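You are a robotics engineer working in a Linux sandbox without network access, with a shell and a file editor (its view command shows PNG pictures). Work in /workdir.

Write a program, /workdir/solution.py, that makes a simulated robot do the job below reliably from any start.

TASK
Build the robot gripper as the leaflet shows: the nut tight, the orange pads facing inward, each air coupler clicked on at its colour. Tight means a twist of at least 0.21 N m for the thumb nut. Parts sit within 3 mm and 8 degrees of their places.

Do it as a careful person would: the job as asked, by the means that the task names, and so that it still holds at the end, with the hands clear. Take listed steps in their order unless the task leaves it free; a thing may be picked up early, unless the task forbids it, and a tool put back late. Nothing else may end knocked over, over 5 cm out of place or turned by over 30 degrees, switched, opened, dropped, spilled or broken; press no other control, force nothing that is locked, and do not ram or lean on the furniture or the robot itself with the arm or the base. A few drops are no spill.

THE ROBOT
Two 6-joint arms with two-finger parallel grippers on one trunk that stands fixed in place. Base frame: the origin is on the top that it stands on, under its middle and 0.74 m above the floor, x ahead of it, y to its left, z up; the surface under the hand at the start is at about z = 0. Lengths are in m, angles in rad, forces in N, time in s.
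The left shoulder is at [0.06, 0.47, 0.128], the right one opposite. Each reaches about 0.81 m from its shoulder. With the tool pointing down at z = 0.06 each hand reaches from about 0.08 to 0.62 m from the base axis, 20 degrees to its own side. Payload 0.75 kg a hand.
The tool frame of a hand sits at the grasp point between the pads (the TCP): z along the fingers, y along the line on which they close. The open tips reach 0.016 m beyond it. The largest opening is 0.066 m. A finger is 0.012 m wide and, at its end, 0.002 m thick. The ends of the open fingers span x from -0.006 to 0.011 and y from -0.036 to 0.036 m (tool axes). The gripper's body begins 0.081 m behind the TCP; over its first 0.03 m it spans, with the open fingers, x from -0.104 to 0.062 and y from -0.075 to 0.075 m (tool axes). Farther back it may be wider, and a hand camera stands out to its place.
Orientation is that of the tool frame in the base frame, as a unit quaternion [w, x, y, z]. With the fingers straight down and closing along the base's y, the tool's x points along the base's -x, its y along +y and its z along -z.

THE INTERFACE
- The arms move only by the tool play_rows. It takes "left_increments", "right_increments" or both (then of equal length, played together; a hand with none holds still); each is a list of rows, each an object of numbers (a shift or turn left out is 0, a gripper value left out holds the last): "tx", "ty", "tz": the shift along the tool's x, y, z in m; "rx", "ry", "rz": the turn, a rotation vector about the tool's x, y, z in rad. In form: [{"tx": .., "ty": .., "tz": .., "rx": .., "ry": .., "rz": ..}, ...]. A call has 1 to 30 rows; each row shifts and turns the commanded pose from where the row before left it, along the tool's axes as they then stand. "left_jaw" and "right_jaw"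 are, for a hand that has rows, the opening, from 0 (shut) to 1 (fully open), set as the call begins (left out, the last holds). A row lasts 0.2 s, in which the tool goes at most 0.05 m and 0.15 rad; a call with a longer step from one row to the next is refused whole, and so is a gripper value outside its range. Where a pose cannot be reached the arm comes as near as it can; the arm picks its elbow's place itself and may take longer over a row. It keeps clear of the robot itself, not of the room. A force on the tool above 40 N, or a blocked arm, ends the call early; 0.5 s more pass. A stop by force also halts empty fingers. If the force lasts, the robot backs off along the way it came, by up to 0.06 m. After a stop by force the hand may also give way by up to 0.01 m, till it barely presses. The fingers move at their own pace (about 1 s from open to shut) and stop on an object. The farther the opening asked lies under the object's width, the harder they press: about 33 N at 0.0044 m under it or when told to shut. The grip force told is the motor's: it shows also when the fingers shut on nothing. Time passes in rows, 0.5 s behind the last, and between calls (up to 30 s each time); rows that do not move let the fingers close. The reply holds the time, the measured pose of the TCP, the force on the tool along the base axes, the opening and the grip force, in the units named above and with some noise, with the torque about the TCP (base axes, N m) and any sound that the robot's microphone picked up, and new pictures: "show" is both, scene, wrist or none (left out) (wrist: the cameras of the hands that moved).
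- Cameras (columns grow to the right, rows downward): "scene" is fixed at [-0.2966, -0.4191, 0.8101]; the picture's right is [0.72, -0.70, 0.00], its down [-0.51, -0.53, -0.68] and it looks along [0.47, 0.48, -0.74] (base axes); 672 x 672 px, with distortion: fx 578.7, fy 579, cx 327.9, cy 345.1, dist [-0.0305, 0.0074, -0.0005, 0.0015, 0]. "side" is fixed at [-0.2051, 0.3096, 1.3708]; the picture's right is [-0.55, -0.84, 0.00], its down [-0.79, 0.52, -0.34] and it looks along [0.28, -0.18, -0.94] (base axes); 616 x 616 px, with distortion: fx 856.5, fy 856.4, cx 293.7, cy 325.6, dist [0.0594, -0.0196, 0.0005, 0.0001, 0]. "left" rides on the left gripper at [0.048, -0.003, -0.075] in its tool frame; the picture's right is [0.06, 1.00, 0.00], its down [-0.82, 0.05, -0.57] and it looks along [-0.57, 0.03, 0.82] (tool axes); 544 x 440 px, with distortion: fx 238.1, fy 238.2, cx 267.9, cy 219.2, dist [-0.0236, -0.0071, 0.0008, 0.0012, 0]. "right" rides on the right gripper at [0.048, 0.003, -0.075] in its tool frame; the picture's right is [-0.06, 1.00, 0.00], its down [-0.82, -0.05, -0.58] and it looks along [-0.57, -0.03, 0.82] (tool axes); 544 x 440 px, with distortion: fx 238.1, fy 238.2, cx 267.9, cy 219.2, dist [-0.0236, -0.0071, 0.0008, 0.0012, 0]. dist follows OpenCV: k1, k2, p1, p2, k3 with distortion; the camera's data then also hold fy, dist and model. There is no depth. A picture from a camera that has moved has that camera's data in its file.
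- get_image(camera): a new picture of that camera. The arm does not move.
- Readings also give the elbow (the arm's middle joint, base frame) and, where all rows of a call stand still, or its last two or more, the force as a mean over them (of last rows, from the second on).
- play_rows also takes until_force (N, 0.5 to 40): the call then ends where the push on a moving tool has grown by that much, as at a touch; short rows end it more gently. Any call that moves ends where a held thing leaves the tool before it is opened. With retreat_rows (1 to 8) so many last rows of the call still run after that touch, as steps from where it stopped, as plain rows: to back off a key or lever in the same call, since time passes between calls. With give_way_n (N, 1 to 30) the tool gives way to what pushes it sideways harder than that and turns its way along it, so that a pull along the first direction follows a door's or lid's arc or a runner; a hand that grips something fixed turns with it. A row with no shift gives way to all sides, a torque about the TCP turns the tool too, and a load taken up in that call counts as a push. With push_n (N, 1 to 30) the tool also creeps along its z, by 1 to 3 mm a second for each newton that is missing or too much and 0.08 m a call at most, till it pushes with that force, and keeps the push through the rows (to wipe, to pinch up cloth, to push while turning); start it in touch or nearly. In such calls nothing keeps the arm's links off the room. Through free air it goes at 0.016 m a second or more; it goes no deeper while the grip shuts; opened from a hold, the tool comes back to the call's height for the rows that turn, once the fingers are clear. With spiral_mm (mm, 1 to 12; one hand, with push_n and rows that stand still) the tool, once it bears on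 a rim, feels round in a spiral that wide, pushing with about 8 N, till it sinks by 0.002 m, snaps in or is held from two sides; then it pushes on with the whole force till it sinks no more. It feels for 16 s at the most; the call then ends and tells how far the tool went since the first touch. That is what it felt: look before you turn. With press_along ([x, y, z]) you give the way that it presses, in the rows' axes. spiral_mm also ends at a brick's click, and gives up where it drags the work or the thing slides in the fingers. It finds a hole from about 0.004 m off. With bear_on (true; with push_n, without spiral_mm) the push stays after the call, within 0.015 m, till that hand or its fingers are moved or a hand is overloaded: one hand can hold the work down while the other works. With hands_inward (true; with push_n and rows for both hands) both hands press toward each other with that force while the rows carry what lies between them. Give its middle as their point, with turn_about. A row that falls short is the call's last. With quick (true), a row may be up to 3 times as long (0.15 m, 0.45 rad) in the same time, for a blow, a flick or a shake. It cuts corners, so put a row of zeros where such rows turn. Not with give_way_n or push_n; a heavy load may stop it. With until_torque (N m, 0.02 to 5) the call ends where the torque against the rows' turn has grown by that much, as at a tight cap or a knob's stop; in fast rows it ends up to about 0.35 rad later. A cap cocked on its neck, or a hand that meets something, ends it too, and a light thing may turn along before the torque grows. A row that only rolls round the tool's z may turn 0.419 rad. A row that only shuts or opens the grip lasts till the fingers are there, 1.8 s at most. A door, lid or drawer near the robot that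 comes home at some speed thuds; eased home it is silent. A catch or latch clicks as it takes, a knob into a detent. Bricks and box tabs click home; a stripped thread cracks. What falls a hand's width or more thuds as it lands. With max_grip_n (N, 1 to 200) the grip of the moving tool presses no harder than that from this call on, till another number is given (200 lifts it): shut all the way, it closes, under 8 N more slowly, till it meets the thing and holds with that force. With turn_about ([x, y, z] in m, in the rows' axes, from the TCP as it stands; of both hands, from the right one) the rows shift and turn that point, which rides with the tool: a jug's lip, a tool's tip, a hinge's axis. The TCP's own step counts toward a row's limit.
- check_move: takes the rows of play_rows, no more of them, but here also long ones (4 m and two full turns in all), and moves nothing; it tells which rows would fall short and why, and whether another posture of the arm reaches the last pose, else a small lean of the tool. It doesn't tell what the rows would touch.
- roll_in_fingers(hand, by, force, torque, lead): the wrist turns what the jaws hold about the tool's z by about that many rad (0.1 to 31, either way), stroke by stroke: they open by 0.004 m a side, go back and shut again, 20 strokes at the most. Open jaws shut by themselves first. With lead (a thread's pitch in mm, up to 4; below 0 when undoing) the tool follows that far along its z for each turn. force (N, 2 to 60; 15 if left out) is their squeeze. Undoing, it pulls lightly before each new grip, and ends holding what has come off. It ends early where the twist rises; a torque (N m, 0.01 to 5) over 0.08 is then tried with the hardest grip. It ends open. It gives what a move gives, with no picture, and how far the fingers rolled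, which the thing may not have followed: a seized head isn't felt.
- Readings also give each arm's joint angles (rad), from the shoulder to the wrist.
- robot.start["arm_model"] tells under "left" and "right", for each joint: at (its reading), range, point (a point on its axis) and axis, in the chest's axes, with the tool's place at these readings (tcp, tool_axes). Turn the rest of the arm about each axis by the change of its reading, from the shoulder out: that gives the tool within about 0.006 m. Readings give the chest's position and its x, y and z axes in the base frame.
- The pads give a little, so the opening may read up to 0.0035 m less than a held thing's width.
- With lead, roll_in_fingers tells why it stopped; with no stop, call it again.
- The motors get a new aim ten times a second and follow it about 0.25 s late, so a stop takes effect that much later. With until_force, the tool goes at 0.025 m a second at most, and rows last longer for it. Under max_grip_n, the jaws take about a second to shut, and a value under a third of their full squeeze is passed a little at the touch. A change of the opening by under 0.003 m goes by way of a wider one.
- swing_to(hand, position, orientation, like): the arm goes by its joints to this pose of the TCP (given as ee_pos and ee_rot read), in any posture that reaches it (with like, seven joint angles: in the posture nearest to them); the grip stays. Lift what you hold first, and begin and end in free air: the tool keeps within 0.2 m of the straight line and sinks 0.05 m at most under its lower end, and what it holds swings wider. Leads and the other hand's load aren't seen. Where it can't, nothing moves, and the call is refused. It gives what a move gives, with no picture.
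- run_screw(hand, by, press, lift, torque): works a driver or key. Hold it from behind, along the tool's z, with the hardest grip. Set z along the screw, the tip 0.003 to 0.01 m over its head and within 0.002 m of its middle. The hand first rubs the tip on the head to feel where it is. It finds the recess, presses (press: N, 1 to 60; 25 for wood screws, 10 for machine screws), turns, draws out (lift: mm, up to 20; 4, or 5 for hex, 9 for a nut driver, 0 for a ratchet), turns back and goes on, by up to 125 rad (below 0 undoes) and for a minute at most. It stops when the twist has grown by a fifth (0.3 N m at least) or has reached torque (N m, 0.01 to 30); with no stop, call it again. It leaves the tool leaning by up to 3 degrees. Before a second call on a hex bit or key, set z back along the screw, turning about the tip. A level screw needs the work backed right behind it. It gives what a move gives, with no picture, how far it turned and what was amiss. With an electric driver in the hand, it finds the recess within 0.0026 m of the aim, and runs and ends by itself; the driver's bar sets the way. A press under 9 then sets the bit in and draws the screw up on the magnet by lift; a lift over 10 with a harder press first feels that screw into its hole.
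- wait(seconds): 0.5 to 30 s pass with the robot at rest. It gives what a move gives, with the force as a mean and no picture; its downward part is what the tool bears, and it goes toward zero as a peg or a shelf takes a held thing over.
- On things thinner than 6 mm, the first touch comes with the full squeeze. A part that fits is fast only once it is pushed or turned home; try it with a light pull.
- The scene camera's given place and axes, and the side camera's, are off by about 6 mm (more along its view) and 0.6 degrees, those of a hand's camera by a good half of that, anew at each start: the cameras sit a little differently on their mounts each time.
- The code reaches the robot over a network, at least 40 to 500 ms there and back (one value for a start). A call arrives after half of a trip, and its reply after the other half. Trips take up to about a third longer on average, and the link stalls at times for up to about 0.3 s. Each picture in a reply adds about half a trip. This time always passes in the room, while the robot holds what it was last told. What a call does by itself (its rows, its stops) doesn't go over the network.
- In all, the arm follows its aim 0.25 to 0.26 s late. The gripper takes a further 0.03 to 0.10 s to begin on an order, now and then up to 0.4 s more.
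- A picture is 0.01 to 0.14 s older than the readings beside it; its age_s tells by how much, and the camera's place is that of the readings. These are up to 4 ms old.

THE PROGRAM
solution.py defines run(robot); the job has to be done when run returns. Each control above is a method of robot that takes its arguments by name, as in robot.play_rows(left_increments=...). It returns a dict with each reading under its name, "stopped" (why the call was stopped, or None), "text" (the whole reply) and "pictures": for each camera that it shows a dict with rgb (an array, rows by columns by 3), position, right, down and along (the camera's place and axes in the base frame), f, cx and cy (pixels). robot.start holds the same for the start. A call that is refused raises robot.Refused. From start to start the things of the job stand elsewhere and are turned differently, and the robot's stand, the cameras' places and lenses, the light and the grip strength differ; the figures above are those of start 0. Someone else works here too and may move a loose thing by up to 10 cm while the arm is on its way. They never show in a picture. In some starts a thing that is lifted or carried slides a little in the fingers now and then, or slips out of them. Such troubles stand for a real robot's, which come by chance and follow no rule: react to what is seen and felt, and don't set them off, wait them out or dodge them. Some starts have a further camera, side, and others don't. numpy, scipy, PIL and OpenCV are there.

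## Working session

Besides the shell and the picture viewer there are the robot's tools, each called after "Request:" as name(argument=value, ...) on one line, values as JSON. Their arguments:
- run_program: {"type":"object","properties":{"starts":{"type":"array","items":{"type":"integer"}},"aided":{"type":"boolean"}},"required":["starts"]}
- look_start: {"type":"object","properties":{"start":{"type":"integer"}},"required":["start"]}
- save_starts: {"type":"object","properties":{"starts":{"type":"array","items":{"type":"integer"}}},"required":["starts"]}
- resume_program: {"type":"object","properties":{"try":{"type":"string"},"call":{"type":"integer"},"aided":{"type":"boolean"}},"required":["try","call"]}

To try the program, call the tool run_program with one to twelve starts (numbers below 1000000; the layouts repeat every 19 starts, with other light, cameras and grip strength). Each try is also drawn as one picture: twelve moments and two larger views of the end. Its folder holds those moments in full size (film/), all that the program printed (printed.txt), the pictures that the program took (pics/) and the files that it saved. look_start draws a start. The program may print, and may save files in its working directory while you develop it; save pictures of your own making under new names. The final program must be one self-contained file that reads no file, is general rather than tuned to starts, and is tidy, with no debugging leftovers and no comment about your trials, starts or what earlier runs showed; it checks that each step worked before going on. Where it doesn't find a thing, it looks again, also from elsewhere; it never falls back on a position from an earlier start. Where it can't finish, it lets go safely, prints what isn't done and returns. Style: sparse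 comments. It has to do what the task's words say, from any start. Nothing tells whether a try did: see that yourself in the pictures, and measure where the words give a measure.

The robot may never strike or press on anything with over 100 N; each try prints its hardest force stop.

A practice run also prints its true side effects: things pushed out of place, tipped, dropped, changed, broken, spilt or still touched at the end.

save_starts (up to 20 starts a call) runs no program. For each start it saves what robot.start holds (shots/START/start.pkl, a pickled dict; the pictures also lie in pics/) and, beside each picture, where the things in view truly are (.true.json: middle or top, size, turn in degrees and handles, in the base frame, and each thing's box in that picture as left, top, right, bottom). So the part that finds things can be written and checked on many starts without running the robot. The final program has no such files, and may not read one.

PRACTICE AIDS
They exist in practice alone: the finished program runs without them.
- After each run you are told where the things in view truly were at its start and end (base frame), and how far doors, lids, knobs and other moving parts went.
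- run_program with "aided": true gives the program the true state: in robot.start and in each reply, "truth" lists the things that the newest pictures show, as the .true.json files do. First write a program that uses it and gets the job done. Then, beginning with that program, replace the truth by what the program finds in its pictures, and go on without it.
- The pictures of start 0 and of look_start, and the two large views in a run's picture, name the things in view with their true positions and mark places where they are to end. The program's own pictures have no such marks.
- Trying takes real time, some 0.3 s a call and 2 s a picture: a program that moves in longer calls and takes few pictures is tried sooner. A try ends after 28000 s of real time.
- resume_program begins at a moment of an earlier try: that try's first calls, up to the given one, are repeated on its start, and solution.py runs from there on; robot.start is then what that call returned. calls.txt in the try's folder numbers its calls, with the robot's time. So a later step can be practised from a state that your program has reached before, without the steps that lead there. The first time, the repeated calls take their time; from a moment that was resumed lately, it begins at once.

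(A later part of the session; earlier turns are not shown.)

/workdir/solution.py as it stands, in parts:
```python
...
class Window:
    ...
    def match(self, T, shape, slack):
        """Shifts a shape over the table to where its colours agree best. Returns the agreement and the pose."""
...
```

```bash
cd /workdir && grep -n "def run\b\|class Job" solution.py && sed -n "$(grep -n 'class Job' solution.py | cut -d: -f1),\$p" solution.py | head -420
```

```text
1466:class Job:
1971:def run(robot):
class Job:
    def __init__(self, robot):
        self.sounds = []
        self.arms = [Arm(robot, side, self.sounds) for side in ('left', 'right')]
        self.scene = Scene(self.arms)
        self.active = self.load = self.unchecked = None
        self.turned, self.twist, self.tight, self.least = 0., 0., False, CREDIBLE

    def clicked(self):
        return any('click' in sound or 'snap' in sound for sound in self.sounds)

    def check_grip(self):
        if self.load and not self.load.held():
            raise Trouble('it slipped out of the fingers')

    def travel(self, arm, goal):
        if self.active not in (None, arm):
            self.park(self.active)
        self.active = arm
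        load = self.load and carry(self.load.hold, self.load.kind.shape.corners[::12, 0])
        for q in route(arm, self.scene, goal, load):
            if np.abs(q - arm.q).max() > 0.01 or not arm.synced:
                arm.swing(q)
                self.check_grip()

    def park(self, arm):
        self.travel(arm, parked_pose(arm))
        self.active = None

    def look(self, jolted=False):
        view = self.active.look()
        self.check_grip()
        if self.load:
            self.load.watch(view, jolted)
        return view

    def look_from(self, arm, T):
        """The view from a tool pose, or None if the hand can't get there."""
        T = drawn_in(arm, T, 0)
        with suppress(Trouble):
            if min(self.scene.gaps(T, FULL_OPENING)) > 15:
                self.travel(arm, T)
                return arm.look()
        return None

    def look_around(self, turn):
        """Each hand's pictures of its side of the table, with its camera turned outward by so many quarters."""
        pictures = []
        for arm in self.arms[::-1] if self.active is self.arms[1] else self.arms:
            arm.grip(FULL_OPENING)
            side = np.sign(arm.shoulder[1])
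            for x, y, lean in LOOKOUTS:
                R = rot([0, -lean * DEG, 0]) @ rot(UP * side * turn * np.pi / 2) @ DOWN
                if self.look_from(arm, pose((x, y * side, 240), R)):
                    pictures.append((arm, arm.reply))
        return pictures

    def locate_body(self, views):
        T, share = max((find_body(view, self.scene.fitted, self.scene.fixtures()) for view in views),
                       key=lambda found: found[1], default=(None, 0))
        if share < .45:
            raise Trouble('the body is not in sight')
        self.scene.body = levelled(T, UP * TOP)

    def take_stock(self, views, near=None):
        """Lists the loose parts from the views: all of them, or those round a part that was known before."""
        def wanted(seed):
            return (near is None or norm(seed - near.middle) < 70) and all(norm(seed - p.middle) > 16 for p in sure)

        scene, sure = self.scene, []
        found = [] if near is None else [find_again(view, near) for view in views]
        kept = [] if near is None else [part for part in scene.loose if part is not near]
        for toppled in (False, True):
            for kind in dict.fromkeys(ORDER):
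                if sum(part.kind is kind for part in sure) < len(scene.missing(kind)):
                    rests = kind.rests[1:] if toppled else kind.rests[:1]
                    found += spot(views, kind, rests, wanted, scene.assembly() + scene.fixtures())
            scene.loose = []
            for part in sorted(found, key=lambda part: -part.score) + kept:
                if (part.score - scene.doubt(part) > self.least and not any(map(part.overlaps, scene.loose))
                        and sum(other.kind is part.kind for other in scene.loose) < len(scene.missing(part.kind))):
                    scene.loose.append(part)
            sure = [part for part in scene.loose if part.score > 1.45]

    def survey(self, kind):
        """Looks over the table; while a part of this kind is not accounted for, at the assembly and from more sides."""
        scene, views, perched = self.scene, [], []
        for turn, self.least, enough in ((0, CREDIBLE, .85), (1, 1.05, .7), (-1, 1., .6), (2, .92, .36)):
            views += [arm.view(reply) for arm, reply in self.look_around(turn)]
            try:
                self.locate_body(views)
                self.take_stock(views)
                if not scene.lacks(kind):
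                    return
                perched = perched or self.search_assembly(kind)
            except Trouble:
                continue
            found = perched + find_strays(views, kind, scene)
            for part in sorted(found, key=lambda part: scene.doubt(part) - part.score):
                seat = scene.seat_under(part)
                if seat is not None and part.score - scene.doubt(part) > enough * .65:
                    return self.enlist(Part(kind, seat))
                if part.score - scene.doubt(part) > enough:
                    return scene.loose.append(part)

    def search_assembly(self, kind):
        scene = self.scene
        views = [self.look_from(arm, raised(T, 25)) for arm in self.arms for T in self.body_views(arm)]
        views = [view for view in views if view]
        if len(views) < 2:
            return []
        self.track_body(views[0], np.eye(4), COARSE)
        seats = [scene.body @ seat for seat in scene.missing(kind)]
        return [find_perched(views, kind, scene.solids(), seats, scene.body[:3, 3], 75)]

    def enlist(self, part):
        self.scene.fitted.append(part)
        self.unchecked = part

    def body_views(self, arm):
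        """Tool poses, far apart by the joints, from which the camera sees the body."""
        centre, options = self.scene.body[:3, 3] + UP * (TOP + self.scene.top() - STUD), []
        out = centre - arm.shoulder
        facing = rot(UP * np.arctan2(out[1], out[0]))
        for lean, side, roll in product((-10, 5, 20, 35), (-15, 0, 15), (-130, -65, 0, 65, 130)):
            R = facing @ rot([side * DEG, -lean * DEG, 0]) @ rot(UP * roll * DEG) @ DOWN
            T = pose(centre - R @ [10, 0, 95], R)
            q = arm.solve(T) if arm.stretch(T) < 0.97 else None
            if q is not None and arm.room(q) > 0.2 and min(self.scene.gaps(T, FULL_OPENING)) > 35:
                options.append((np.r_[q[:3] * 2, R[:, 2] * 3, q[5] * .5], T))
        if not options:
            return []
        middle = np.mean([key for key, _ in options], 0)
        chosen = [min(options, key=lambda o: norm(o[0] - middle))]
        while len(chosen) < min(6, len(options)):
            chosen.append(max(options, key=lambda o: min(norm(o[0] - key) for key, _ in chosen)))
        return [raised(chosen[0][1], 30)] + [T for _, T in sorted(chosen[1:], key=lambda o: o[0][-1])]

    def calibrate(self):
        scene, known = self.scene, Calibration(self.arms, self.scene.body)
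        for arm in self.arms[::-1]:
            for i, T in enumerate(self.body_views(arm)):
                view = self.look_from(arm, T)
                if view:
                    known.of_fingers += sight_fingers(arm, view) if i < 3 else []
                    known.of_body += (sight_body(arm, view, scene.body)
                                      or sight_body(arm, view, find_body(view, [], scene.fixtures())[0]))
                    scene.body = known.solve() if known.of_body else scene.body
        if len(known.of_body) < 6 or known.error > 1.5:
            raise Trouble('the sightings of the body do not agree')

    def prepare(self):
        """Learns the table's layout and the arms' errors."""
        for turn in (0, -1, 0, 1):
            try:
                for arm in self.arms:
                    self.park(arm)
                pictures = self.look_around(turn)
                views = [arm.view(reply) for arm, reply in pictures]
                self.scene.table = self.scene.table or Table(views)
                self.locate_body(views)
                self.calibrate()
            except Trouble:
                continue
            views = [arm.view(reply) for arm, reply in pictures]
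            self.scene.table = Table(views)
            return self.take_stock(views)
        raise Trouble('the body could not be made out')

    def choose(self, kind):
        parts = [part for part in self.scene.loose if part.kind is kind]
        parts = [part for part in parts if part.perched] or parts
        if not parts:
            raise Missing('it is not in sight')
        upright = [part for part in parts if part.upright]
        for planner, among in ((plan_fit, upright), (plan_shift, parts), (plan_nudge, parts)):
            plans = [planner(self.arms, self.scene, part) for part in among]
            plan = min(plans, key=lambda plan: plan.cost, default=Plan())
            if plan.grasp:
                return plan
        self.scene.mishaps += [pose(part.middle) for part in parts] * 3
        raise Trouble('no hand can get at it')

    def approach(self, plan):
        """Brings the fingers down at a part. Returns it as last seen, or None if it calls for a new plan."""
        scene, grasp, old = self.scene, plan.grasp, plan.part
        arm, kind = grasp.arm, grasp.kind
        arm.grip(grasp.opening)
        self.travel(arm, grasp.hover(plan.start))
        if old.perched:
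            T, share = refit(arm.look(), old.T, kind.shape, old.middle, (3, 3, 1, .06, .06, .06), MEDIUM,
                             scene.solids(old))
            scene.loose[scene.loose.index(old)] = Part(kind, T if share > .45 else old.T, old.score, perched=True)
        else:
            self.take_stock([arm.look()], old)
        near = [part for part in scene.loose if part.kind is kind and norm(part.middle - old.middle) < 70]
        if not near:
            raise Trouble('it is no longer there')
        part = min(near, key=lambda part: norm(part.middle - old.middle))
        T = min(spins(kind, part.T), key=lambda T: norm(T[:3, :3] - plan.start[:3, :3]))
        if (norm(part.middle - old.middle) > 15 or norm(T[:3, :3] - plan.start[:3, :3]) > .5
                or grasp.pick_strain(scene, part, T) == np.inf):
            return None
        arm.line(grasp.poised(T), 8, show='wrist')
        still = kind.round and abs(T[2, 2]) > .95
        sigmas = (2, 2, 1, .04, .04, .04) if part.perched else (4, 4, .7, .003, .003, .003 if still else .1)
        S, share = refit(arm.look(), T, kind.shape, carry(T, kind.waist), sigmas, MEDIUM, scene.solids(part))
        if share < 0.35:
            raise Trouble('it is no longer there')
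        goal = S @ inv(grasp.hold)
        arm.line(goal, 8)
        arm.line_up(PAD, carry(goal, PAD), 0, 0.8)
        scene.loose.remove(part)
        return S

    def pick(self, grasp, T):
        arm = self.active
        arm.relax()
        arm.grip(0, show='wrist')
        if not grasp.width - 4.5 < arm.opening < grasp.width + 2:
            raise Trouble('the grasp missed')
        self.sounds.clear()
        self.load = Load(grasp.square(), T)
        self.look()
        arm.line(raised(arm.tool, 20), 8, show='wrist')
        self.look()

    def set_down(self, T):
        load, arm = self.load, self.active
        self.travel(arm, raised(T, 40) @ inv(load.hold))
        self.look()
        tool = T @ inv(load.hold)
        arm.line(raised(tool, 6), 8)
        arm.line_up(PAD, carry(tool, PAD), 4, 1.5)
        arm.dip(PAD, 8)
        self.check_grip()
        arm.relax()
        self.load = None
        arm.grip(load.grasp.opening)
        arm.line(load.grasp.poised(T), 8)
        arm.line(load.grasp.hover(T), 8, show='wrist')
        self.take_stock([arm.look()], Part(load.kind, T))

    def track_body(self, view, seat, reaches=MEDIUM):
        """Keeps the body's pose true to the view, above all at a seat. Returns how far that seat has moved."""
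        scene, pivot = self.scene, np.r_[seat[:2, 3], TOP]
        before = carry(scene.body, pivot)
        for search in (False, True):
            if search:
                self.locate_body([view])
            T, share = refit(view, scene.body, BODY, carry(scene.body, pivot), (3, 3, 1, .003, .003, .03), reaches,
                             scene.assembly()[1:])
            if share > 0.5:
                scene.body = levelled(T, pivot)
                return norm(carry(scene.body, pivot) - before)
        raise Trouble('the body is not in sight')

    def over(self, seat, height):
        """The tool pose that has the load in line with the seat, its foot at that height."""
        return self.scene.body @ raised(seat, height - seat[2, 3]) @ inv(self.load.hold)

    def foot(self):
        return (self.active.tool @ self.load.hold)[2, 3]

    def enter(self, seat):
        """Brings the load over its seat and sets it a little way in."""
        arm, gate = self.active, self.load.kind.gate
        for _ in range(3):
            self.travel(arm, self.over(seat, self.scene.top() + 14))
            if self.track_body(self.look(), seat, COARSE[1:]) < 6:
                break
        if self.load.grasp.seat_strain(self.scene, seat) == np.inf:
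            raise Trouble('this hand cannot reach the seat')
        for attempt in range(3):
            for height in [gate + 15] * int(self.foot() > gate + 25) + [gate + 6]:
                arm.line(self.over(seat, height), 5, show='wrist')
                self.track_body(self.look(), seat)
            point = self.load.hold[:3, 3]
            arm.line_up(point, carry(self.over(seat, gate), point), 4, 0.35)
            arm.dip(point, self.foot() - gate + 7)
            self.check_grip()
            if self.foot() > gate - 2.5 and attempt:
                arm.feel()
            if self.foot() < gate - 2.5:
                return
            arm.line(self.over(seat, gate + 10), 4, show='wrist')
            self.track_body(self.look(jolted=True), seat, COARSE[1:])
        raise Trouble('it does not go in')

    def push(self, seat):
        """Takes the load the rest of the way down."""
        arm, kind = self.active, self.load.kind
        floor, stalls = seat[2, 3] + kind.short, 0
        while self.foot() > floor + (1.5 if stalls == 0 else 4) and stalls < 3:
            if stalls:
                arm.feel()
            before = self.foot()
            arm.line(self.over(seat, max(before - 9, floor - 4)), 2.5, touching=True)
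            self.check_grip()
            stalls += before - self.foot() < 1.5
        for depth in (7, 11, 15) if kind in COUPLERS else (7,) if kind is PISTON else ():
            if not self.clicked():
                arm.line(self.over(seat, floor - depth), 2, touching=True)

    def clear_out(self, part):
        arm = self.active
        top = max(TOP, part.T[2, 3] + part.kind.short + part.kind.shape.height)
        arm.line(raised(arm.tool, top + 12 - carry(arm.tool, UP * TIP)[2]), 5)
        arm.grip(45, show='wrist')

    def inspect(self, part):
        """How far a fitted part stands above its seat; infinite if it doesn't show there."""
        scene, view = self.scene, self.look()
        self.track_body(view, part.T)
        T = scene.body @ part.T
        others = [(S, shape) for S, shape in scene.assembly() if norm(S - T) > 1]
        S, share = max((refit(view, raised(T, h), part.kind.shape, T[:3, 3], (.6, .6, 4, .02, .02, .01), MEDIUM, others)
                        for h in (0, 7)), key=lambda found: found[1] - .015 * abs(found[0][2, 3] - T[2, 3]))
        return S[2, 3] - T[2, 3] if share > .3 else np.inf

    def press(self, part, proud):
        """Presses a part home with the fingertips. Returns how far it stays above its seat."""
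        arm, kind = self.active, part.kind
        top = carry(self.scene.body @ part.T, np.r_[kind.waist[:2], kind.shape.height])
        tip = np.array([2., 0, TIP])
        arm.grip(max(0, kind.widths[0] - 7.5))
        arm.line_up(tip, top, proud + 5, .5)
        arm.dip(tip, proud + 5 + (14 if kind in COUPLERS else 8))
        proud = carry(arm.tool, tip)[2] - top[2]
        self.clear_out(part)
        return proud

    def confirm(self, felt=np.inf):
        """Makes sure that the newest part is home, and presses it if sight, touch or hearing leave a doubt."""
        def fast():
            return part.kind not in COUPLERS or self.clicked()

        part = self.unchecked
        seen = self.inspect(part)
        home = seen < np.inf
        if part.kind is not NUT and not (seen < 3 and felt < 2 and fast()):
            proud = self.press(part, np.clip(max(seen, felt), 0, 13))
            home = fast() and proud > -3.5 and (proud < 3.5 or self.inspect(part) < 3)
        self.unchecked = None
        if not home:
            self.scene.fitted.remove(part)
            raise Trouble('it is not home')

    def insert(self, seat):
        arm, load = self.active, self.load
        self.enter(seat)
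        self.push(seat)
        felt = self.foot() - seat[2, 3] - load.kind.short
        arm.relax()
        self.load = None
        self.enlist(Part(load.kind, seat))
        arm.grip(load.width + (3.5 if load.kind is PISTON else 6))
        self.clear_out(self.unchecked)
        self.confirm(felt)

    def go_over(self, part, leans):
        """Brings the handier hand over a fitted part. Returns its seat, turned to suit that hand."""
        def cost(option):
            grasp, seat = option
            return grasp.seat_strain(scene, seat) + abs(grasp.lean) * 8 - (grasp.arm is self.active) * .5

        scene, kind = self.scene, part.kind
        grasps = [Grasp(arm, kind, handle, lean)
                  for arm, handle, lean in product(self.arms, kind.upright_handles, leans)]
        grasp, seat = min(product(grasps, spins(kind, part.T)[::3]), key=cost)
        grasp.arm.grip(grasp.width + 10)
        self.travel(grasp.arm, scene.body @ raised(seat, kind.short + 40) @ inv(grasp.hold))
        self.track_body(self.look(), seat, COARSE[1:])
        return seat

    def snug(self, idle):
        """Turns the nut on in small steps. Returns the greatest twist that it took."""
        arm, twists, start = self.active, [0.], self.active.tool[:2, 3]
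        while len(twists) < 14 and arm.room(arm.q) > .06 and norm(arm.tool[:2, 3] - start) < 1.5:
            arm.roll(.035, .02)
            twists.append(arm.roll_torque() - idle)
            if np.mean(twists[-2:]) > TIGHT + .07:
                break
        return max(np.convolve(twists, [.5, .5]))

    def tighten(self, kind):
        """Runs the nut down stroke by stroke, then turns it on until it has taken enough twist."""
        scene, nut, pad, idle, twists = self.scene, self.scene.fitted[-1], UP * (TIP - 4.5), [.04], []
        seat = self.go_over(nut, [0])
        arm = self.active
        for _ in range(13):
            waist = carry(seat, kind.waist) + UP * max(0, kind.short - self.turned * PITCH / (2 * np.pi))
            arm.roll(-2.85 - arm.rolled(), .41)
            plumb = rot(np.cross(UP, arm.tool[:3, 2])) @ arm.tool[:3, :3]
            arm.line(pose(carry(scene.body, waist), plumb) @ pose(-pad), 6, show='wrist')
            self.track_body(self.look(), seat)
            arm.line_up(pad, carry(scene.body, waist), 0, .55)
            arm.relax()
            arm.grip(0)
            if not kind.widths[0] - 4.5 < arm.opening < kind.widths[0] + 2:
                raise Trouble('the nut is not between the fingers')
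            arm.dip(pad, 2)
            start = arm.rolled()
            arm.roll(5.5, .2, until_torque=.14)
            self.turned += arm.rolled() - start
            if not arm.reply['stopped']:
                idle.append(arm.roll_torque())
            elif self.turned > 25:
                twists.append(self.snug(np.median(idle)))
                self.twist = max(twists)
                self.tight = self.twist > TIGHT + (.06, .02, 0)[min(len(twists), 3) - 1]
            arm.relax()
            arm.grip(38)
            if self.tight:
                break
        self.clear_out(nut)
        if not self.tight:
            raise Trouble('the nut does not come tight')
        return True
```

```bash
cd /workdir && sed -n '1885,1979p' solution.py
```

```text
    def recover(self):
        """Gets the hand up and free; what it still holds goes back on the table."""
        arm, load = self.active, self.load
        if arm is None:
            return
        if load:
            arm.grip(0)
        if not load or not load.held():
            self.load = None
            arm.grip(min(FULL_OPENING, arm.opening + 8))
        low = self.foot() if self.load else carry(arm.tool, UP * TIP)[2]
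        if low < 70:
            arm.line(raised(arm.tool, min(45, 85 - low)), 6)
        if self.load:
            self.check_grip()
            for rest in load.kind.rests:
                _, T = load.grasp.place(self.scene, rest)
                if T is not None:
                    return self.set_down(T)
            raise Trouble('there is no place to put it')

    def persist(self, kind, step):
        """Tries a step until it reports being done, with a new look round after each trouble."""
        troubles, fresh, self.scene.mishaps, self.least = 0, True, [], CREDIBLE
        for _ in range(20):
            try:
                if not fresh:
                    self.recover()
                    self.survey(kind)
                    fresh = True
                if step(kind):
                    return
            except Trouble:
                troubles, fresh = troubles + trouble.weight, False
                if troubles > 7:
                    raise
                self.scene.mishaps += [self.active.tool] if self.active else []
        raise Trouble('it keeps going wrong')

    def fit_one(self, kind):
        if self.unchecked:
            self.go_over(self.unchecked, LEANS)
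            self.clear_out(self.unchecked)
            self.confirm()
            return True
        plan = self.choose(kind)
        T = self.approach(plan)
        if T is None:
            return False
        if isinstance(plan.grasp, Nudge):
            self.active.line(pose(plan.grasp.shove) @ self.active.tool, 4, touching=True)
            self.recover()
            self.survey(kind)
            return False
        self.pick(plan.grasp, T)
        if plan.seat is None:
            self.set_down(plan.place)
            return False
        self.insert(plan.seat)
        return True

    def work(self):
        self.prepare()
        for kind in ORDER:
            self.persist(kind, self.fit_one)
            if kind is NUT:
                self.persist(kind, self.tighten)

    def finish(self):
        """Puts down what is still held and takes the hand clear."""
        for _ in range(3):
            with suppress(Trouble):
                self.recover()
            with suppress(Trouble):
                if self.active:
                    self.travel(self.active, parked_pose(self.active))
                if not self.load:
                    return

    def left_undone(self):
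        undone = [kind.name for kind in dict.fromkeys(ORDER) for _ in self.scene.missing(kind)]
        undone += ['checking the ' + self.unchecked.kind.name] if self.unchecked else []
        return undone + ([] if self.tight else ['tightening the nut'])


def run(robot):
    job = Job(robot)
    try:
        job.work()
        print(f'The gripper is built; the nut took {job.twist:.2f} N m.')
    except Trouble as trouble:
        print(f'Stopped, because {trouble}. Not done: {", ".join(job.left_undone())}.')
    finally:
        job.finish()
```

```bash
cd /workdir && cat fin.py; grep -n "except Trouble as" lib_*.py tail.py
```

```text
"""final build"""
import re
HEAD='''"""Builds the pneumatic gripper. The hands' cameras find the parts by colour and by fitting their edges."""
from contextlib import suppress
from itertools import product

import cv2
import numpy as np
from scipy.spatial.transform import Rotation

'''
out=[]
for f in 'lib_geo lib_parts lib_arm lib_see lib_perch lib_cal lib_plan lib_job tail'.split():
    s=open(f+'.py').read()
    s=re.sub(r'(?m)^(from \S+ import .*|import .*)\n','',s)
    s=re.sub(r'(?m)^ *(note|show)\(.*\n','',s)
    out.append(s.strip('\n')+'\n')
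s=HEAD+'\n\n'.join(out)
s=re.sub(r'except Trouble as trouble:\n(?! *print)','except Trouble:\n',s)
s=re.sub(r'part = (find_perched.*)\n +return part\n',r'return \1\n',s)
open('solution.py','w').write(s); compile(s,'solution.py','exec')
lib_dev.py:53:        except Trouble as t: note('GAVE UP', t); print('gave up', t)
lib_job.py:218:            except Trouble as trouble:
lib_job.py:525:            except Trouble as trouble:
tail.py:6:    except Trouble as trouble:
```

```bash
cd /workdir && sed -i "s/(?! \*print)'/(?! *(print|troubles))'/" fin.py && grep -n "except" fin.py && python3 fin.py && python3 chk.py | grep -v "unused local"; grep -n -A2 "except Trouble" solution.py; cat > dif.py <<'E'
import re,difflib
dev=''.join(open(f+'.py').read()+'\n' for f in 'lib_geo lib_parts lib_arm lib_see lib_perch lib_cal lib_plan lib_job tail'.split())
fin=open('solution.py').read()
for l in difflib.unified_diff([x for x in dev.splitlines() if x.strip()],[x for x in fin.splitlines() if x.strip()],lineterm='',n=0):
    if not l.startswith('@@') and not re.match(r'- *(note|show)\(',l) and not re.match(r'-(from|import)',l): print(l)
E
python3 dif.py
```

```text
19:s=re.sub(r'except Trouble as trouble:\n(?! *(print|troubles))','except Trouble:\n',s)
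undefined self top
undefined part top
579:        except Trouble:
580-            if np.abs(q - start).max() < 0.5:
581-                raise
--
1561:            except Trouble:
1562-                continue
1563-            found = perched + find_strays(views, kind, scene)
--
1628:            except Trouble:
1629-                continue
1630-            views = [arm.view(reply) for arm, reply in pictures]
--
1918:            except Trouble as trouble:
1919-                troubles, fresh = troubles + trouble.weight, False
1920-                if troubles > 7:
--
1976:    except Trouble as trouble:
1977-        print(f'Stopped, because {trouble}. Not done: {", ".join(job.left_undone())}.')
1978-    finally:
--- 
+++ 
+"""Builds the pneumatic gripper. The hands' cameras find the parts by colour and by fitting their edges."""
+from contextlib import suppress
+from itertools import product
-            except Trouble as trouble:
+            except Trouble:
```

```bash
cd /workdir && cp solution.py final_b.py && mkdir -p old/v7 && cp lib_*.py tail.py old/v7/
```

```text
(no output)
```

Request:
run_program(starts=[55,56,57,58,59,60,61,62,63,64,65,66])

```text
start 55: the program ran to its end; ended at 884 s after 546 calls; force stops 0; side effects: none; picture: runs/024_start55/film.png
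truly, at the start (base frame, m): gripper body middle [0.222, -0.034, 0.038], turned -125.0 degrees; piston middle [0.259, -0.248, 0.014], turned 93.0 degrees; bronze ring middle [0.353, -0.128, 0.007], turned 52.0 degrees; jaw slide middle [0.222, 0.1, 0.013], turned 103.0 degrees; gripper finger middle [0.466, -0.376, 0.026], turned -173.0 degrees; jaw slide middle [0.416, 0.046, 0.013], turned -8.0 degrees; gripper finger middle [0.282, -0.152, 0.026], turned 82.0 degrees; jaw slide middle [0.438, 0.357, 0.013], turned 108.0 degrees; gripper finger middle [0.413, -0.09, 0.026], turned 5.0 degrees; round cover middle [0.323, 0.253, 0.005], turned 30.0 degrees; jaw sensor middle [0.398, -0.198, 0.021], turned -54.0 degrees; thumb nut middle [0.421, 0.14, 0.009], turned 22.0 degrees; blue air coupler middle [0.308, -0.275, 0.014], turned -151.0 degrees; red air coupler middle [0.405, -0.353, 0.014], turned -9.0 degrees; gripper leaflet middle [0.606, -0.079, 0.133], turned -84.0 degrees
truly, at the end (base frame, m): gripper body middle [0.222, -0.035, 0.038], turned -125.0 degrees; piston middle [0.222, -0.035, 0.036], turned -34.0 degrees; bronze ring middle [0.222, -0.035, 0.043], turned 13.0 degrees; jaw slide middle [0.225, 0.002, 0.051], turned 85.0 degrees; gripper finger middle [0.225, 0.007, 0.076], turned 85.0 degrees; jaw slide middle [0.252, -0.055, 0.051], turned -35.0 degrees; gripper finger middle [0.256, -0.058, 0.076], turned -35.0 degrees; jaw slide middle [0.19, -0.05, 0.051], turned -155.0 degrees; gripper finger middle [0.186, -0.052, 0.076], turned -155.0 degrees; round cover middle [0.222, -0.035, 0.055], turned 74.0 degrees; jaw sensor middle [0.183, -0.007, 0.051], turned 89.0 degrees; thumb nut middle [0.222, -0.035, 0.068], turned -32.0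 degrees; blue air coupler middle [0.264, -0.015, 0.064], turned -134.0 degrees; red air coupler middle [0.218, -0.082, 0.064], turned -64.0 degrees; parts bin middle [0.635, -0.52, 0.063], turned -90.0 degrees
The gripper is built; the nut took 0.30 N m.

start 56: the program ran to its end; ended at 924 s after 571 calls; force stops 0; side effects: none; picture: runs/024_start56/film.png
truly, at the start (base frame, m): gripper body middle [0.234, -0.021, 0.038], turned 104.0 degrees; piston middle [0.36, 0.254, 0.014], turned 118.0 degrees; bronze ring middle [0.217, 0.25, 0.007], turned 164.0 degrees; jaw slide middle [0.289, 0.161, 0.013], turned -11.0 degrees; gripper finger middle [0.424, 0.069, 0.026], turned 14.0 degrees; jaw slide middle [0.379, -0.028, 0.013], turned -5.0 degrees; gripper finger middle [0.193, 0.088, 0.026], turned -63.0 degrees; jaw slide middle [0.548, 0.297, 0.013], turned 174.0 degrees; gripper finger middle [0.222, -0.391, 0.026], turned -48.0 degrees; round cover middle [0.203, 0.332, 0.005], turned -43.0 degrees; jaw sensor middle [0.35, -0.266, 0.021], turned 41.0 degrees; thumb nut middle [0.462, 0.304, 0.009], turned 38.0 degrees; blue air coupler middle [0.353, -0.069, 0.014], turned 88.0 degrees; red air coupler middle [0.202, -0.291, 0.014], turned 103.0 degrees; gripper leaflet middle [0.606, 0.054, 0.133], turned -89.0 degrees
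truly, at the end (base frame, m): gripper body middle [0.237, -0.029, 0.038], turned 101.0 degrees; piston middle [0.237, -0.029, 0.036], turned 12.0 degrees; bronze ring middle [0.236, -0.029, 0.043], turned 151.0 degrees; jaw slide middle [0.249, 0.005, 0.051], turned 71.0 degrees; gripper finger middle [0.263, -0.059, 0.076], turned -49.0 degrees; jaw slide middle [0.201, -0.036, 0.051], turned -169.0 degrees; gripper finger middle [0.25, 0.009, 0.076], turned 71.0 degrees; jaw slide middle [0.26, -0.055, 0.051], turned -49.0 degrees; gripper finger middle [0.197, -0.037, 0.076], turned -168.0 degrees; round cover middle [0.237, -0.029, 0.055], turned 47.0 degrees; jaw sensor middle [0.283, -0.021, 0.051], turned 52.0 degrees; thumb nut middle [0.237, -0.029, 0.068], turned -104.0 degrees; blue air coupler middle [0.222, -0.074, 0.064], turned 19.0 degrees; red air coupler middle [0.206, 0.006, 0.064], turned 174.0 degrees; parts bin middle [0.635, -0.47, 0.063], turned -90.0 degrees
The gripper is built; the nut took 0.29 N m.

start 57: the program ran to its end; ended at 1043 s after 582 calls; force stops 0; side effects: none; picture: runs/024_start57/film.png
truly, at the start (base frame, m): gripper body middle [0.146, -0.003, 0.038], turned 127.0 degrees; piston middle [0.471, 0.27, 0.014], turned 48.0 degrees; bronze ring middle [0.292, 0.404, 0.007], turned 103.0 degrees; jaw slide middle [0.297, -0.081, 0.013], turned 131.0 degrees; gripper finger middle [0.38, 0.114, 0.026], turned -41.0 degrees; jaw slide middle [0.272, 0.259, 0.013], turned 38.0 degrees; gripper finger middle [0.296, -0.276, 0.026], turned -144.0 degrees; jaw slide middle [0.366, -0.067, 0.013], turned 179.0 degrees; gripper finger middle [0.209, -0.245, 0.026], turned -82.0 degrees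; round cover middle [0.059, 0.137, 0.005], turned 64.0 degrees; jaw sensor middle [0.324, -0.231, 0.021], turned -15.0 degrees; thumb nut middle [0.339, -0.016, 0.009], turned 171.0 degrees; blue air coupler middle [0.286, -0.234, 0.014], turned 113.0 degrees; red air coupler middle [0.388, -0.281, 0.014], turned -67.0 degrees; parts bin middle [0.585, -0.52, 0.063], turned -90.0 degrees; gripper leaflet middle [0.557, -0.035, 0.133], turned -100.0 degrees
truly, at the end (base frame, m): gripper body middle [0.146, -0.004, 0.038], turned 126.0 degrees; piston middle [0.146, -0.005, 0.036], turned 24.0 degrees; bronze ring middle [0.146, -0.004, 0.043], turned 140.0 degrees; jaw slide middle [0.179, -0.02, 0.051], turned -24.0 degrees; gripper finger middle [0.113, -0.028, 0.076], turned -145.0 degrees; jaw slide middle [0.117, -0.025, 0.051], turned -145.0 degrees; gripper finger middle [0.184, -0.022, 0.076], turned -24.0 degrees; jaw slide middle [0.143, 0.032, 0.051], turned 95.0 degrees; gripper finger middle [0.142, 0.036, 0.076], turned 95.0 degrees; round cover middle [0.146, -0.004, 0.055], turned -93.0 degrees; jaw sensor middle [0.184, 0.023, 0.051], turned 22.0 degrees; thumb nut middle [0.146, -0.004, 0.068], turned -8.0 degrees; blue air coupler middle [0.15, -0.051, 0.064], turned -91.0 degrees; red air coupler middle [0.103, 0.015, 0.064], turned -32.0 degrees; parts bin middle [0.585, -0.52, 0.063], turned -90.0 degrees; carton of clamps middle [0.54, 0.68, 0.055], turned -90.0 degrees
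The gripper is built; the nut took 0.28 N m.

start 58: the program ran to its end; ended at 849 s after 543 calls; force stops 0; side effects: none; picture: runs/024_start58/film.png
truly, at the start (base frame, m): gripper body middle [0.294, 0.003, 0.038], turned -89.0 degrees; piston middle [0.505, 0.33, 0.014], turned -111.0 degrees; bronze ring middle [0.176, 0.06, 0.007], turned 107.0 degrees; jaw slide middle [0.339, 0.101, 0.013], turned 163.0 degrees; gripper finger middle [0.319, -0.093, 0.026], turned -121.0 degrees; jaw slide middle [0.38, 0.307, 0.013], turned 21.0 degrees; gripper finger middle [0.408, -0.293, 0.026], turned 120.0 degrees; jaw slide middle [0.193, 0.324, 0.013], turned 60.0 degrees; gripper finger middle [0.191, -0.263, 0.026], turned 87.0 degrees; round cover middle [0.292, 0.195, 0.005], turned 148.0 degrees; jaw sensor middle [0.264, -0.171, 0.021], turned -35.0 degrees; thumb nut middle [0.282, 0.379, 0.009], turned -138.0 degrees; blue air coupler middle [0.395, -0.181, 0.014], turned 149.0 degrees; red air coupler middle [0.291, -0.357, 0.014], turned 160.0 degrees; gripper leaflet middle [0.565, 0.039, 0.133], turned -93.0 degrees
truly, at the end (base frame, m): gripper body middle [0.295, 0.002, 0.038], turned -89.0 degrees; piston middle [0.295, 0.002, 0.036], turned 129.0 degrees; bronze ring middle [0.295, 0.002, 0.043], turned 63.0 degrees; jaw slide middle [0.275, 0.033, 0.051], turned 121.0 degrees; gripper finger middle [0.273, 0.037, 0.076], turned 121.0 degrees; jaw slide middle [0.331, 0.002, 0.051], turned 2.0 degrees; gripper finger middle [0.336, 0.003, 0.076], turned 1.0 degrees; jaw slide middle [0.277, -0.03, 0.051], turned -119.0 degrees; gripper finger middle [0.275, -0.034, 0.076], turned -119.0 degrees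; round cover middle [0.295, 0.001, 0.055], turned 10.0 degrees; jaw sensor middle [0.248, 0.001, 0.051], turned 146.0 degrees; thumb nut middle [0.295, 0.002, 0.068], turned 125.0 degrees; blue air coupler middle [0.317, 0.043, 0.064], turned -102.0 degrees; red air coupler middle [0.319, -0.039, 0.064], turned 100.0 degrees; parts bin middle [0.635, -0.47, 0.063], turned -90.0 degrees
The gripper is built; the nut took 0.29 N m.

start 59: the program ran to its end; ended at 931 s after 533 calls; force stops 0; side effects: none; picture: runs/024_start59/film.png
truly, at the start (base frame, m): gripper body middle [0.14, 0.052, 0.038], turned 19.0 degrees; piston middle [0.111, -0.088, 0.014], turned -66.0 degrees; bronze ring middle [0.324, 0.096, 0.007], turned 105.0 degrees; jaw slide middle [0.262, -0.106, 0.013], turned -31.0 degrees; gripper finger middle [0.216, -0.229, 0.026], turned -20.0 degrees; jaw slide middle [0.372, 0.039, 0.013], turned 111.0 degrees; gripper finger middle [0.249, -0.179, 0.026], turned -136.0 degrees; jaw slide middle [0.291, 0.164, 0.013], turned -146.0 degrees; gripper finger middle [0.363, -0.013, 0.026], turned -45.0 degrees; round cover middle [0.389, 0.408, 0.005], turned 34.0 degrees; jaw sensor middle [0.378, -0.246, 0.021], turned -5.0 degrees; thumb nut middle [0.51, 0.284, 0.009], turned -49.0 degrees; blue air coupler middle [0.203, -0.168, 0.014], turned 73.0 degrees; red air coupler middle [0.308, -0.295, 0.014], turned -103.0 degrees; gripper leaflet middle [0.528, -0.007, 0.133], turned -90.0 degrees
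truly, at the end (base frame, m): gripper body middle [0.14, 0.052, 0.038], turned 19.0 degrees; piston middle [0.14, 0.052, 0.036], turned -79.0 degrees; jaw slide middle [0.117, 0.026, 0.051], turned -131.0 degrees; gripper finger middle [0.114, 0.022, 0.076], turned -131.0 degrees; jaw slide middle [0.128, 0.087, 0.051], turned 109.0 degrees; gripper finger middle [0.127, 0.092, 0.076], turned 109.0 degrees; jaw slide middle [0.176, 0.044, 0.051], turned -11.0 degrees; gripper finger middle [0.181, 0.044, 0.076], turned -11.0 degrees; round cover middle [0.141, 0.052, 0.055], turned 124.0 degrees; jaw sensor middle [0.155, 0.008, 0.051], turned -136.0 degrees; thumb nut middle [0.14, 0.052, 0.068], turned 127.0 degrees; blue air coupler middle [0.094, 0.061, 0.064], turned -124.0 degrees; red air coupler middle [0.171, 0.087, 0.064], turned -24.0 degrees; parts bin middle [0.585, -0.52, 0.063], turned -90.0 degrees; carton of clamps middle [0.54, 0.68, 0.055], turned -90.0 degrees
The gripper is built; the nut took 0.28 N m.

start 60: the program ran to its end; ended at 1101 s after 608 calls; force stops 0; side effects: none; picture: runs/024_start60/film.png
truly, at the start (base frame, m): gripper body middle [0.174, -0.047, 0.038], turned 3.0 degrees; piston middle [0.106, 0.321, 0.014], turned 11.0 degrees; bronze ring middle [0.145, 0.095, 0.007], turned -135.0 degrees; jaw slide middle [0.305, 0.256, 0.013], turned -22.0 degrees; gripper finger middle [0.359, -0.171, 0.026], turned 75.0 degrees; jaw slide middle [0.413, 0.178, 0.013], turned -69.0 degrees; gripper finger middle [0.348, -0.251, 0.026], turned 107.0 degrees; jaw slide middle [0.37, -0.027, 0.013], turned 23.0 degrees; gripper finger middle [0.435, 0.075, 0.026], turned 44.0 degrees; round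 cover middle [0.273, 0.08, 0.005], turned 141.0 degrees; jaw sensor middle [0.427, -0.193, 0.021], turned -17.0 degrees; thumb nut middle [0.322, -0.091, 0.009], turned -144.0 degrees; blue air coupler middle [0.258, -0.147, 0.014], turned 131.0 degrees; red air coupler middle [0.37, -0.292, 0.014], turned 113.0 degrees; gripper leaflet middle [0.609, 0.027, 0.133], turned -99.0 degrees; parts bin middle [0.635, -0.47, 0.063], turned -90.0 degrees
truly, at the end (base frame, m): gripper body middle [0.174, -0.047, 0.038], turned 2.0 degrees; piston middle [0.174, -0.047, 0.036], turned 126.0 degrees; bronze ring middle [0.174, -0.048, 0.043], turned -24.0 degrees; jaw slide middle [0.143, -0.066, 0.051], turned -147.0 degrees; gripper finger middle [0.172, -0.007, 0.076], turned 93.0 degrees; jaw slide middle [0.173, -0.012, 0.051], turned 92.0 degrees; gripper finger middle [0.211, -0.066, 0.076], turned -27.0 degrees; jaw slide middle [0.207, -0.064, 0.051], turned -27.0 degrees; gripper finger middle [0.139, -0.069, 0.076], turned -147.0 degrees; round cover middle [0.174, -0.047, 0.055], turned 34.0 degrees; jaw sensor middle [0.176, -0.094, 0.051], turned -125.0 degrees; thumb nut middle [0.174, -0.047, 0.068], turned -92.0 degrees; blue air coupler middle [0.132, -0.025, 0.064], turned -14.0 degrees; red air coupler middle [0.214, -0.022, 0.064], turned 145.0 degrees; parts bin middle [0.635, -0.47, 0.063], turned -90.0 degrees
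The gripper is built; the nut took 0.29 N m.

start 61: the program ran to its end; ended at 1114 s after 693 calls; force stops 0; side effects: none; picture: runs/024_start61/film.png
truly, at the start (base frame, m): gripper body middle [0.16, 0.063, 0.038], turned -72.0 degrees; piston middle [0.308, 0.213, 0.014], turned 109.0 degrees; bronze ring middle [0.071, -0.129, 0.007], turned 23.0 degrees; jaw slide middle [0.306, 0.037, 0.013], turned -159.0 degrees; gripper finger middle [0.301, -0.033, 0.026], turned 99.0 degrees; jaw slide middle [0.311, 0.087, 0.013], turned -16.0 degrees; gripper finger middle [0.344, -0.028, 0.026], turned 175.0 degrees; jaw slide middle [0.216, 0.248, 0.013], turned -161.0 degrees; gripper finger middle [0.269, -0.118, 0.026], turned 90.0 degrees; round cover middle [0.275, 0.381, 0.005], turned -57.0 degrees; jaw sensor middle [0.335, -0.116, 0.021], turned 134.0 degrees; thumb nut middle [0.218, 0.189, 0.009], turned -82.0 degrees; blue air coupler middle [0.263, -0.195, 0.014], turned -1.0 degrees; red air coupler middle [0.167, -0.228, 0.014], turned 130.0 degrees; gripper leaflet middle [0.479, -0.048, 0.133], turned -91.0 degrees
truly, at the end (base frame, m): gripper body middle [0.16, 0.063, 0.038], turned -73.0 degrees; piston middle [0.16, 0.063, 0.036], turned 126.0 degrees; bronze ring middle [0.16, 0.063, 0.043], turned -80.0 degrees; jaw slide middle [0.152, 0.028, 0.051], turned -103.0 degrees; gripper finger middle [0.129, 0.091, 0.076], turned 137.0 degrees; jaw slide middle [0.195, 0.074, 0.051], turned 17.0 degrees; gripper finger middle [0.2, 0.075, 0.076], turned 17.0 degrees; jaw slide middle [0.133, 0.088, 0.051], turned 137.0 degrees; gripper finger middle [0.151, 0.023, 0.076], turned -102.0 degrees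; round cover middle [0.16, 0.062, 0.055], turned -144.0 degrees; jaw sensor middle [0.115, 0.049, 0.051], turned -107.0 degrees; thumb nut middle [0.16, 0.063, 0.068], turned 13.0 degrees; blue air coupler middle [0.17, 0.109, 0.064], turned 116.0 degrees; red air coupler middle [0.194, 0.031, 0.064], turned 86.0 degrees; parts bin middle [0.585, -0.47, 0.063], turned -90.0 degrees
The gripper is built; the nut took 0.31 N m.

start 62: the program ran to its end; ended at 803 s after 512 calls; force stops 0; side effects: none; picture: runs/024_start62/film.png
truly, at the start (base frame, m): gripper body middle [0.203, 0.058, 0.038], turned 97.0 degrees; piston middle [0.37, -0.037, 0.014], turned -172.0 degrees; bronze ring middle [0.425, 0.366, 0.007], turned -145.0 degrees; jaw slide middle [0.189, 0.224, 0.013], turned 20.0 degrees; gripper finger middle [0.226, -0.132, 0.026], turned 178.0 degrees; jaw slide middle [0.301, 0.323, 0.013], turned -153.0 degrees; gripper finger middle [0.295, -0.069, 0.026], turned -141.0 degrees; jaw slide middle [0.362, 0.189, 0.013], turned 120.0 degrees; gripper finger middle [0.077, -0.127, 0.026], turned -117.0 degrees; round cover middle [0.086, 0.339, 0.005], turned 110.0 degrees; jaw sensor middle [0.169, -0.035, 0.021], turned -34.0 degrees; thumb nut middle [0.253, 0.241, 0.009], turned 94.0 degrees; blue air coupler middle [0.293, -0.245, 0.014], turned -155.0 degrees; red air coupler middle [0.051, -0.206, 0.014], turned 146.0 degrees; gripper leaflet middle [0.57, -0.008, 0.133], turned -99.0 degrees
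truly, at the end (base frame, m): gripper body middle [0.203, 0.058, 0.038], turned 97.0 degrees; piston middle [0.203, 0.058, 0.036], turned -102.0 degrees; bronze ring middle [0.203, 0.058, 0.043], turned -136.0 degrees; jaw slide middle [0.167, 0.053, 0.051], turned -173.0 degrees; gripper finger middle [0.228, 0.025, 0.076], turned -53.0 degrees; jaw slide middle [0.217, 0.092, 0.051], turned 66.0 degrees; gripper finger middle [0.219, 0.096, 0.076], turned 66.0 degrees; jaw slide middle [0.225, 0.029, 0.051], turned -53.0 degrees; gripper finger middle [0.162, 0.053, 0.076], turned -174.0 degrees; round cover middle [0.203, 0.058, 0.055], turned 138.0 degrees; jaw sensor middle [0.25, 0.063, 0.051], turned 113.0 degrees; thumb nut middle [0.203, 0.058, 0.068], turned -21.0 degrees; blue air coupler middle [0.184, 0.015, 0.064], turned 131.0 degrees; red air coupler middle [0.175, 0.096, 0.064], turned -124.0 degrees; parts bin middle [0.585, -0.47, 0.063], turned -90.0 degrees
The gripper is built; the nut took 0.29 N m.

start 63: the program ran to its end; ended at 859 s after 590 calls; force stops 0; side effects: none; picture: runs/024_start63/film.png
truly, at the start (base frame, m): gripper body middle [0.311, 0.03, 0.038], turned 97.0 degrees; piston middle [0.173, 0.151, 0.014], turned 171.0 degrees; bronze ring middle [0.132, 0.065, 0.007], turned -153.0 degrees; jaw slide middle [0.438, 0.368, 0.013], turned 104.0 degrees; gripper finger middle [0.253, -0.274, 0.026], turned -178.0 degrees; jaw slide middle [0.417, 0.059, 0.013], turned -178.0 degrees; gripper finger middle [0.341, -0.098, 0.026], turned -10.0 degrees; jaw slide middle [0.199, -0.089, 0.013], turned 125.0 degrees; gripper finger middle [0.114, -0.257, 0.026], turned 55.0 degrees; round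 cover middle [0.313, 0.238, 0.005], turned 6.0 degrees; jaw sensor middle [0.399, -0.185, 0.021], turned 133.0 degrees; thumb nut middle [0.378, 0.318, 0.009], turned -105.0 degrees; blue air coupler middle [0.194, -0.262, 0.014], turned 93.0 degrees; red air coupler middle [0.309, -0.254, 0.014], turned -135.0 degrees; gripper leaflet middle [0.595, -0.01, 0.133], turned -81.0 degrees
truly, at the end (base frame, m): gripper body middle [0.311, 0.029, 0.038], turned 96.0 degrees; piston middle [0.311, 0.029, 0.036], turned 114.0 degrees; bronze ring middle [0.311, 0.029, 0.043], turned 151.0 degrees; jaw slide middle [0.325, 0.062, 0.051], turned 66.0 degrees; gripper finger middle [0.27, 0.025, 0.076], turned -174.0 degrees; jaw slide middle [0.332, 0.0, 0.051], turned -54.0 degrees; gripper finger middle [0.327, 0.066, 0.076], turned 65.0 degrees; jaw slide middle [0.275, 0.026, 0.051], turned -174.0 degrees; gripper finger middle [0.335, -0.004, 0.076], turned -54.0 degrees; round cover middle [0.311, 0.03, 0.055], turned -87.0 degrees; jaw sensor middle [0.358, 0.034, 0.051], turned 180.0 degrees; thumb nut middle [0.311, 0.029, 0.068], turned -15.0 degrees; blue air coupler middle [0.292, -0.014, 0.064], turned 20.0 degrees; red air coupler middle [0.283, 0.067, 0.064], turned -48.0 degrees; parts bin middle [0.635, -0.47, 0.063], turned -90.0 degrees
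The gripper is built; the nut took 0.28 N m.

start 64: the program ran to its end; ended at 947 s after 541 calls; force stops 0; side effects: none; picture: runs/024_start64/film.png
truly, at the start (base frame, m): gripper body middle [0.246, -0.042, 0.038], turned -106.0 degrees; piston middle [0.172, 0.083, 0.014], turned 32.0 degrees; bronze ring middle [0.282, 0.198, 0.007], turned -87.0 degrees; jaw slide middle [0.079, -0.055, 0.013], turned -171.0 degrees; gripper finger middle [0.251, -0.329, 0.026], turned -165.0 degrees; jaw slide middle [0.101, 0.351, 0.013], turned 6.0 degrees; gripper finger middle [0.253, -0.175, 0.026], turned -126.0 degrees; jaw slide middle [0.046, 0.187, 0.013], turned -135.0 degrees; gripper finger middle [0.341, -0.322, 0.026], turned -99.0 degrees; round cover middle [0.329, 0.39, 0.005], turned 51.0 degrees; jaw sensor middle [0.144, -0.107, 0.021], turned -82.0 degrees; thumb nut middle [0.255, 0.105, 0.009], turned 81.0 degrees; blue air coupler middle [0.198, -0.174, 0.014], turned 137.0 degrees; red air coupler middle [0.364, -0.243, 0.014], turned 129.0 degrees; gripper leaflet middle [0.456, 0.019, 0.133], turned -88.0 degrees; parts bin middle [0.535, -0.47, 0.063], turned -90.0 degrees
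truly, at the end (base frame, m): gripper body middle [0.245, -0.041, 0.038], turned -108.0 degrees; piston middle [0.245, -0.041, 0.036], turned 140.0 degrees; bronze ring middle [0.246, -0.041, 0.043], turned 175.0 degrees; jaw slide middle [0.28, -0.052, 0.051], turned -18.0 degrees; gripper finger middle [0.285, -0.054, 0.076], turned -18.0 degrees; jaw slide middle [0.218, -0.065, 0.051], turned -138.0 degrees; gripper finger middle [0.237, 0.0, 0.076], turned 102.0 degrees; jaw slide middle [0.238, -0.005, 0.051], turned 102.0 degrees; gripper finger middle [0.215, -0.068, 0.076], turned -138.0 degrees; round cover middle [0.245, -0.04, 0.055], turned 13.0 degrees; jaw sensor middle [0.2, -0.026, 0.051], turned -79.0 degrees; thumb nut middle [0.245, -0.041, 0.068], turned 91.0 degrees; blue air coupler middle [0.28, -0.009, 0.064], turned -116.0 degrees; red air coupler middle [0.255, -0.087, 0.064], turned 152.0 degrees; parts bin middle [0.535, -0.47, 0.063], turned -90.0 degrees; carton of clamps middle [0.49, 0.73, 0.055], turned -90.0 degrees
The gripper is built; the nut took 0.28 N m.

start 65: the program ran to its end; ended at 2615 s after 1289 calls; force stops 0; side effects: none; picture: runs/024_start65/film.png
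truly, at the start (base frame, m): gripper body middle [0.176, -0.09, 0.038], turned -130.0 degrees; piston middle [0.25, 0.086, 0.014], turned 168.0 degrees; bronze ring middle [0.202, 0.215, 0.007], turned 109.0 degrees; jaw slide middle [0.298, 0.014, 0.013], turned 48.0 degrees; gripper finger middle [0.086, 0.057, 0.026], turned -23.0 degrees; jaw slide middle [0.368, 0.319, 0.013], turned -37.0 degrees; gripper finger middle [0.308, -0.077, 0.026], turned 50.0 degrees; jaw slide middle [0.229, 0.417, 0.013], turned 136.0 degrees; gripper finger middle [0.327, 0.144, 0.026], turned 120.0 degrees; round cover middle [0.339, 0.219, 0.005], turned -120.0 degrees; jaw sensor middle [0.316, -0.123, 0.021], turned 46.0 degrees; thumb nut middle [0.186, 0.146, 0.009], turned 9.0 degrees; blue air coupler middle [0.163, -0.216, 0.014], turned -19.0 degrees; red air coupler middle [0.283, -0.282, 0.014], turned -113.0 degrees; gripper leaflet middle [0.565, 0.002, 0.133], turned -92.0 degrees; parts bin middle [0.585, -0.52, 0.063], turned -90.0 degrees
truly, at the end (base frame, m): gripper body middle [0.175, -0.093, 0.038], turned -131.0 degrees; piston middle [0.175, -0.093, 0.036], turned -93.0 degrees; bronze ring middle [0.175, -0.093, 0.043], turned -12.0 degrees; jaw slide middle [0.182, -0.057, 0.051], turned 79.0 degrees; gripper finger middle [0.086, 0.057, 0.026], turned -23.0 degrees; jaw slide middle [0.182, 0.049, 0.013], turned 60.0 degrees; gripper finger middle [0.308, -0.077, 0.026], turned 50.0 degrees; jaw slide middle [0.229, 0.417, 0.013], turned 136.0 degrees; gripper finger middle [0.327, 0.144, 0.026], turned 120.0 degrees; round cover middle [0.339, 0.219, 0.005], turned -120.0 degrees; jaw sensor middle [0.316, -0.123, 0.021], turned 46.0 degrees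; thumb nut middle [0.186, 0.146, 0.009], turned 9.0 degrees; blue air coupler middle [0.163, -0.216, 0.014], turned -19.0 degrees; red air coupler middle [0.283, -0.282, 0.014], turned -113.0 degrees; parts bin middle [0.585, -0.52, 0.063], turned -90.0 degrees; carton of clamps middle [0.54, 0.68, 0.055], turned -90.0 degrees
Stopped, because it does not go in. Not done: jaw slide, jaw slide, jaw slide, round cover, thumb nut, gripper finger, gripper finger, gripper finger, red air coupler, blue air coupler, jaw sensor, tightening the nut.

start 66: the program ran to its end; ended at 926 s after 566 calls; force stops 0; side effects: none; picture: runs/024_start66/film.png
truly, at the start (base frame, m): gripper body middle [0.292, 0.075, 0.038], turned -179.0 degrees; piston middle [0.053, 0.175, 0.014], turned -25.0 degrees; bronze ring middle [0.314, 0.379, 0.007], turned -130.0 degrees; jaw slide middle [0.532, 0.369, 0.013], turned 134.0 degrees; gripper finger middle [0.171, 0.111, 0.026], turned -83.0 degrees; jaw slide middle [0.221, 0.217, 0.013], turned -133.0 degrees; gripper finger middle [0.282, -0.233, 0.026], turned -101.0 degrees; jaw slide middle [0.29, 0.438, 0.013], turned -29.0 degrees; gripper finger middle [0.211, -0.089, 0.026], turned 166.0 degrees; round cover middle [0.302, 0.199, 0.005], turned 98.0 degrees; jaw sensor middle [0.125, -0.281, 0.021], turned -101.0 degrees; thumb nut middle [0.46, 0.422, 0.009], turned 145.0 degrees; blue air coupler middle [0.189, 0.035, 0.014], turned 58.0 degrees; red air coupler middle [0.277, -0.287, 0.014], turned 161.0 degrees; gripper leaflet middle [0.554, 0.035, 0.133], turned -98.0 degrees
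truly, at the end (base frame, m): gripper body middle [0.292, 0.075, 0.038], turned -180.0 degrees; piston middle [0.292, 0.075, 0.036], turned -133.0 degrees; bronze ring middle [0.292, 0.074, 0.043], turned -58.0 degrees; jaw slide middle [0.323, 0.093, 0.051], turned 30.0 degrees; gripper finger middle [0.257, 0.095, 0.076], turned 150.0 degrees; jaw slide middle [0.261, 0.092, 0.051], turned 150.0 degrees; gripper finger middle [0.328, 0.096, 0.076], turned 30.0 degrees; jaw slide middle [0.293, 0.038, 0.051], turned -89.0 degrees; gripper finger middle [0.293, 0.033, 0.076], turned -89.0 degrees; round cover middle [0.292, 0.074, 0.055], turned 88.0 degrees; jaw sensor middle [0.292, 0.122, 0.051], turned -128.0 degrees; thumb nut middle [0.292, 0.075, 0.068], turned 157.0 degrees; blue air coupler middle [0.333, 0.052, 0.064], turned 173.0 degrees; red air coupler middle [0.252, 0.051, 0.064], turned 9.0 degrees; parts bin middle [0.585, -0.42, 0.063], turned -90.0 degrees
The gripper is built; the nut took 0.30 N m.
```

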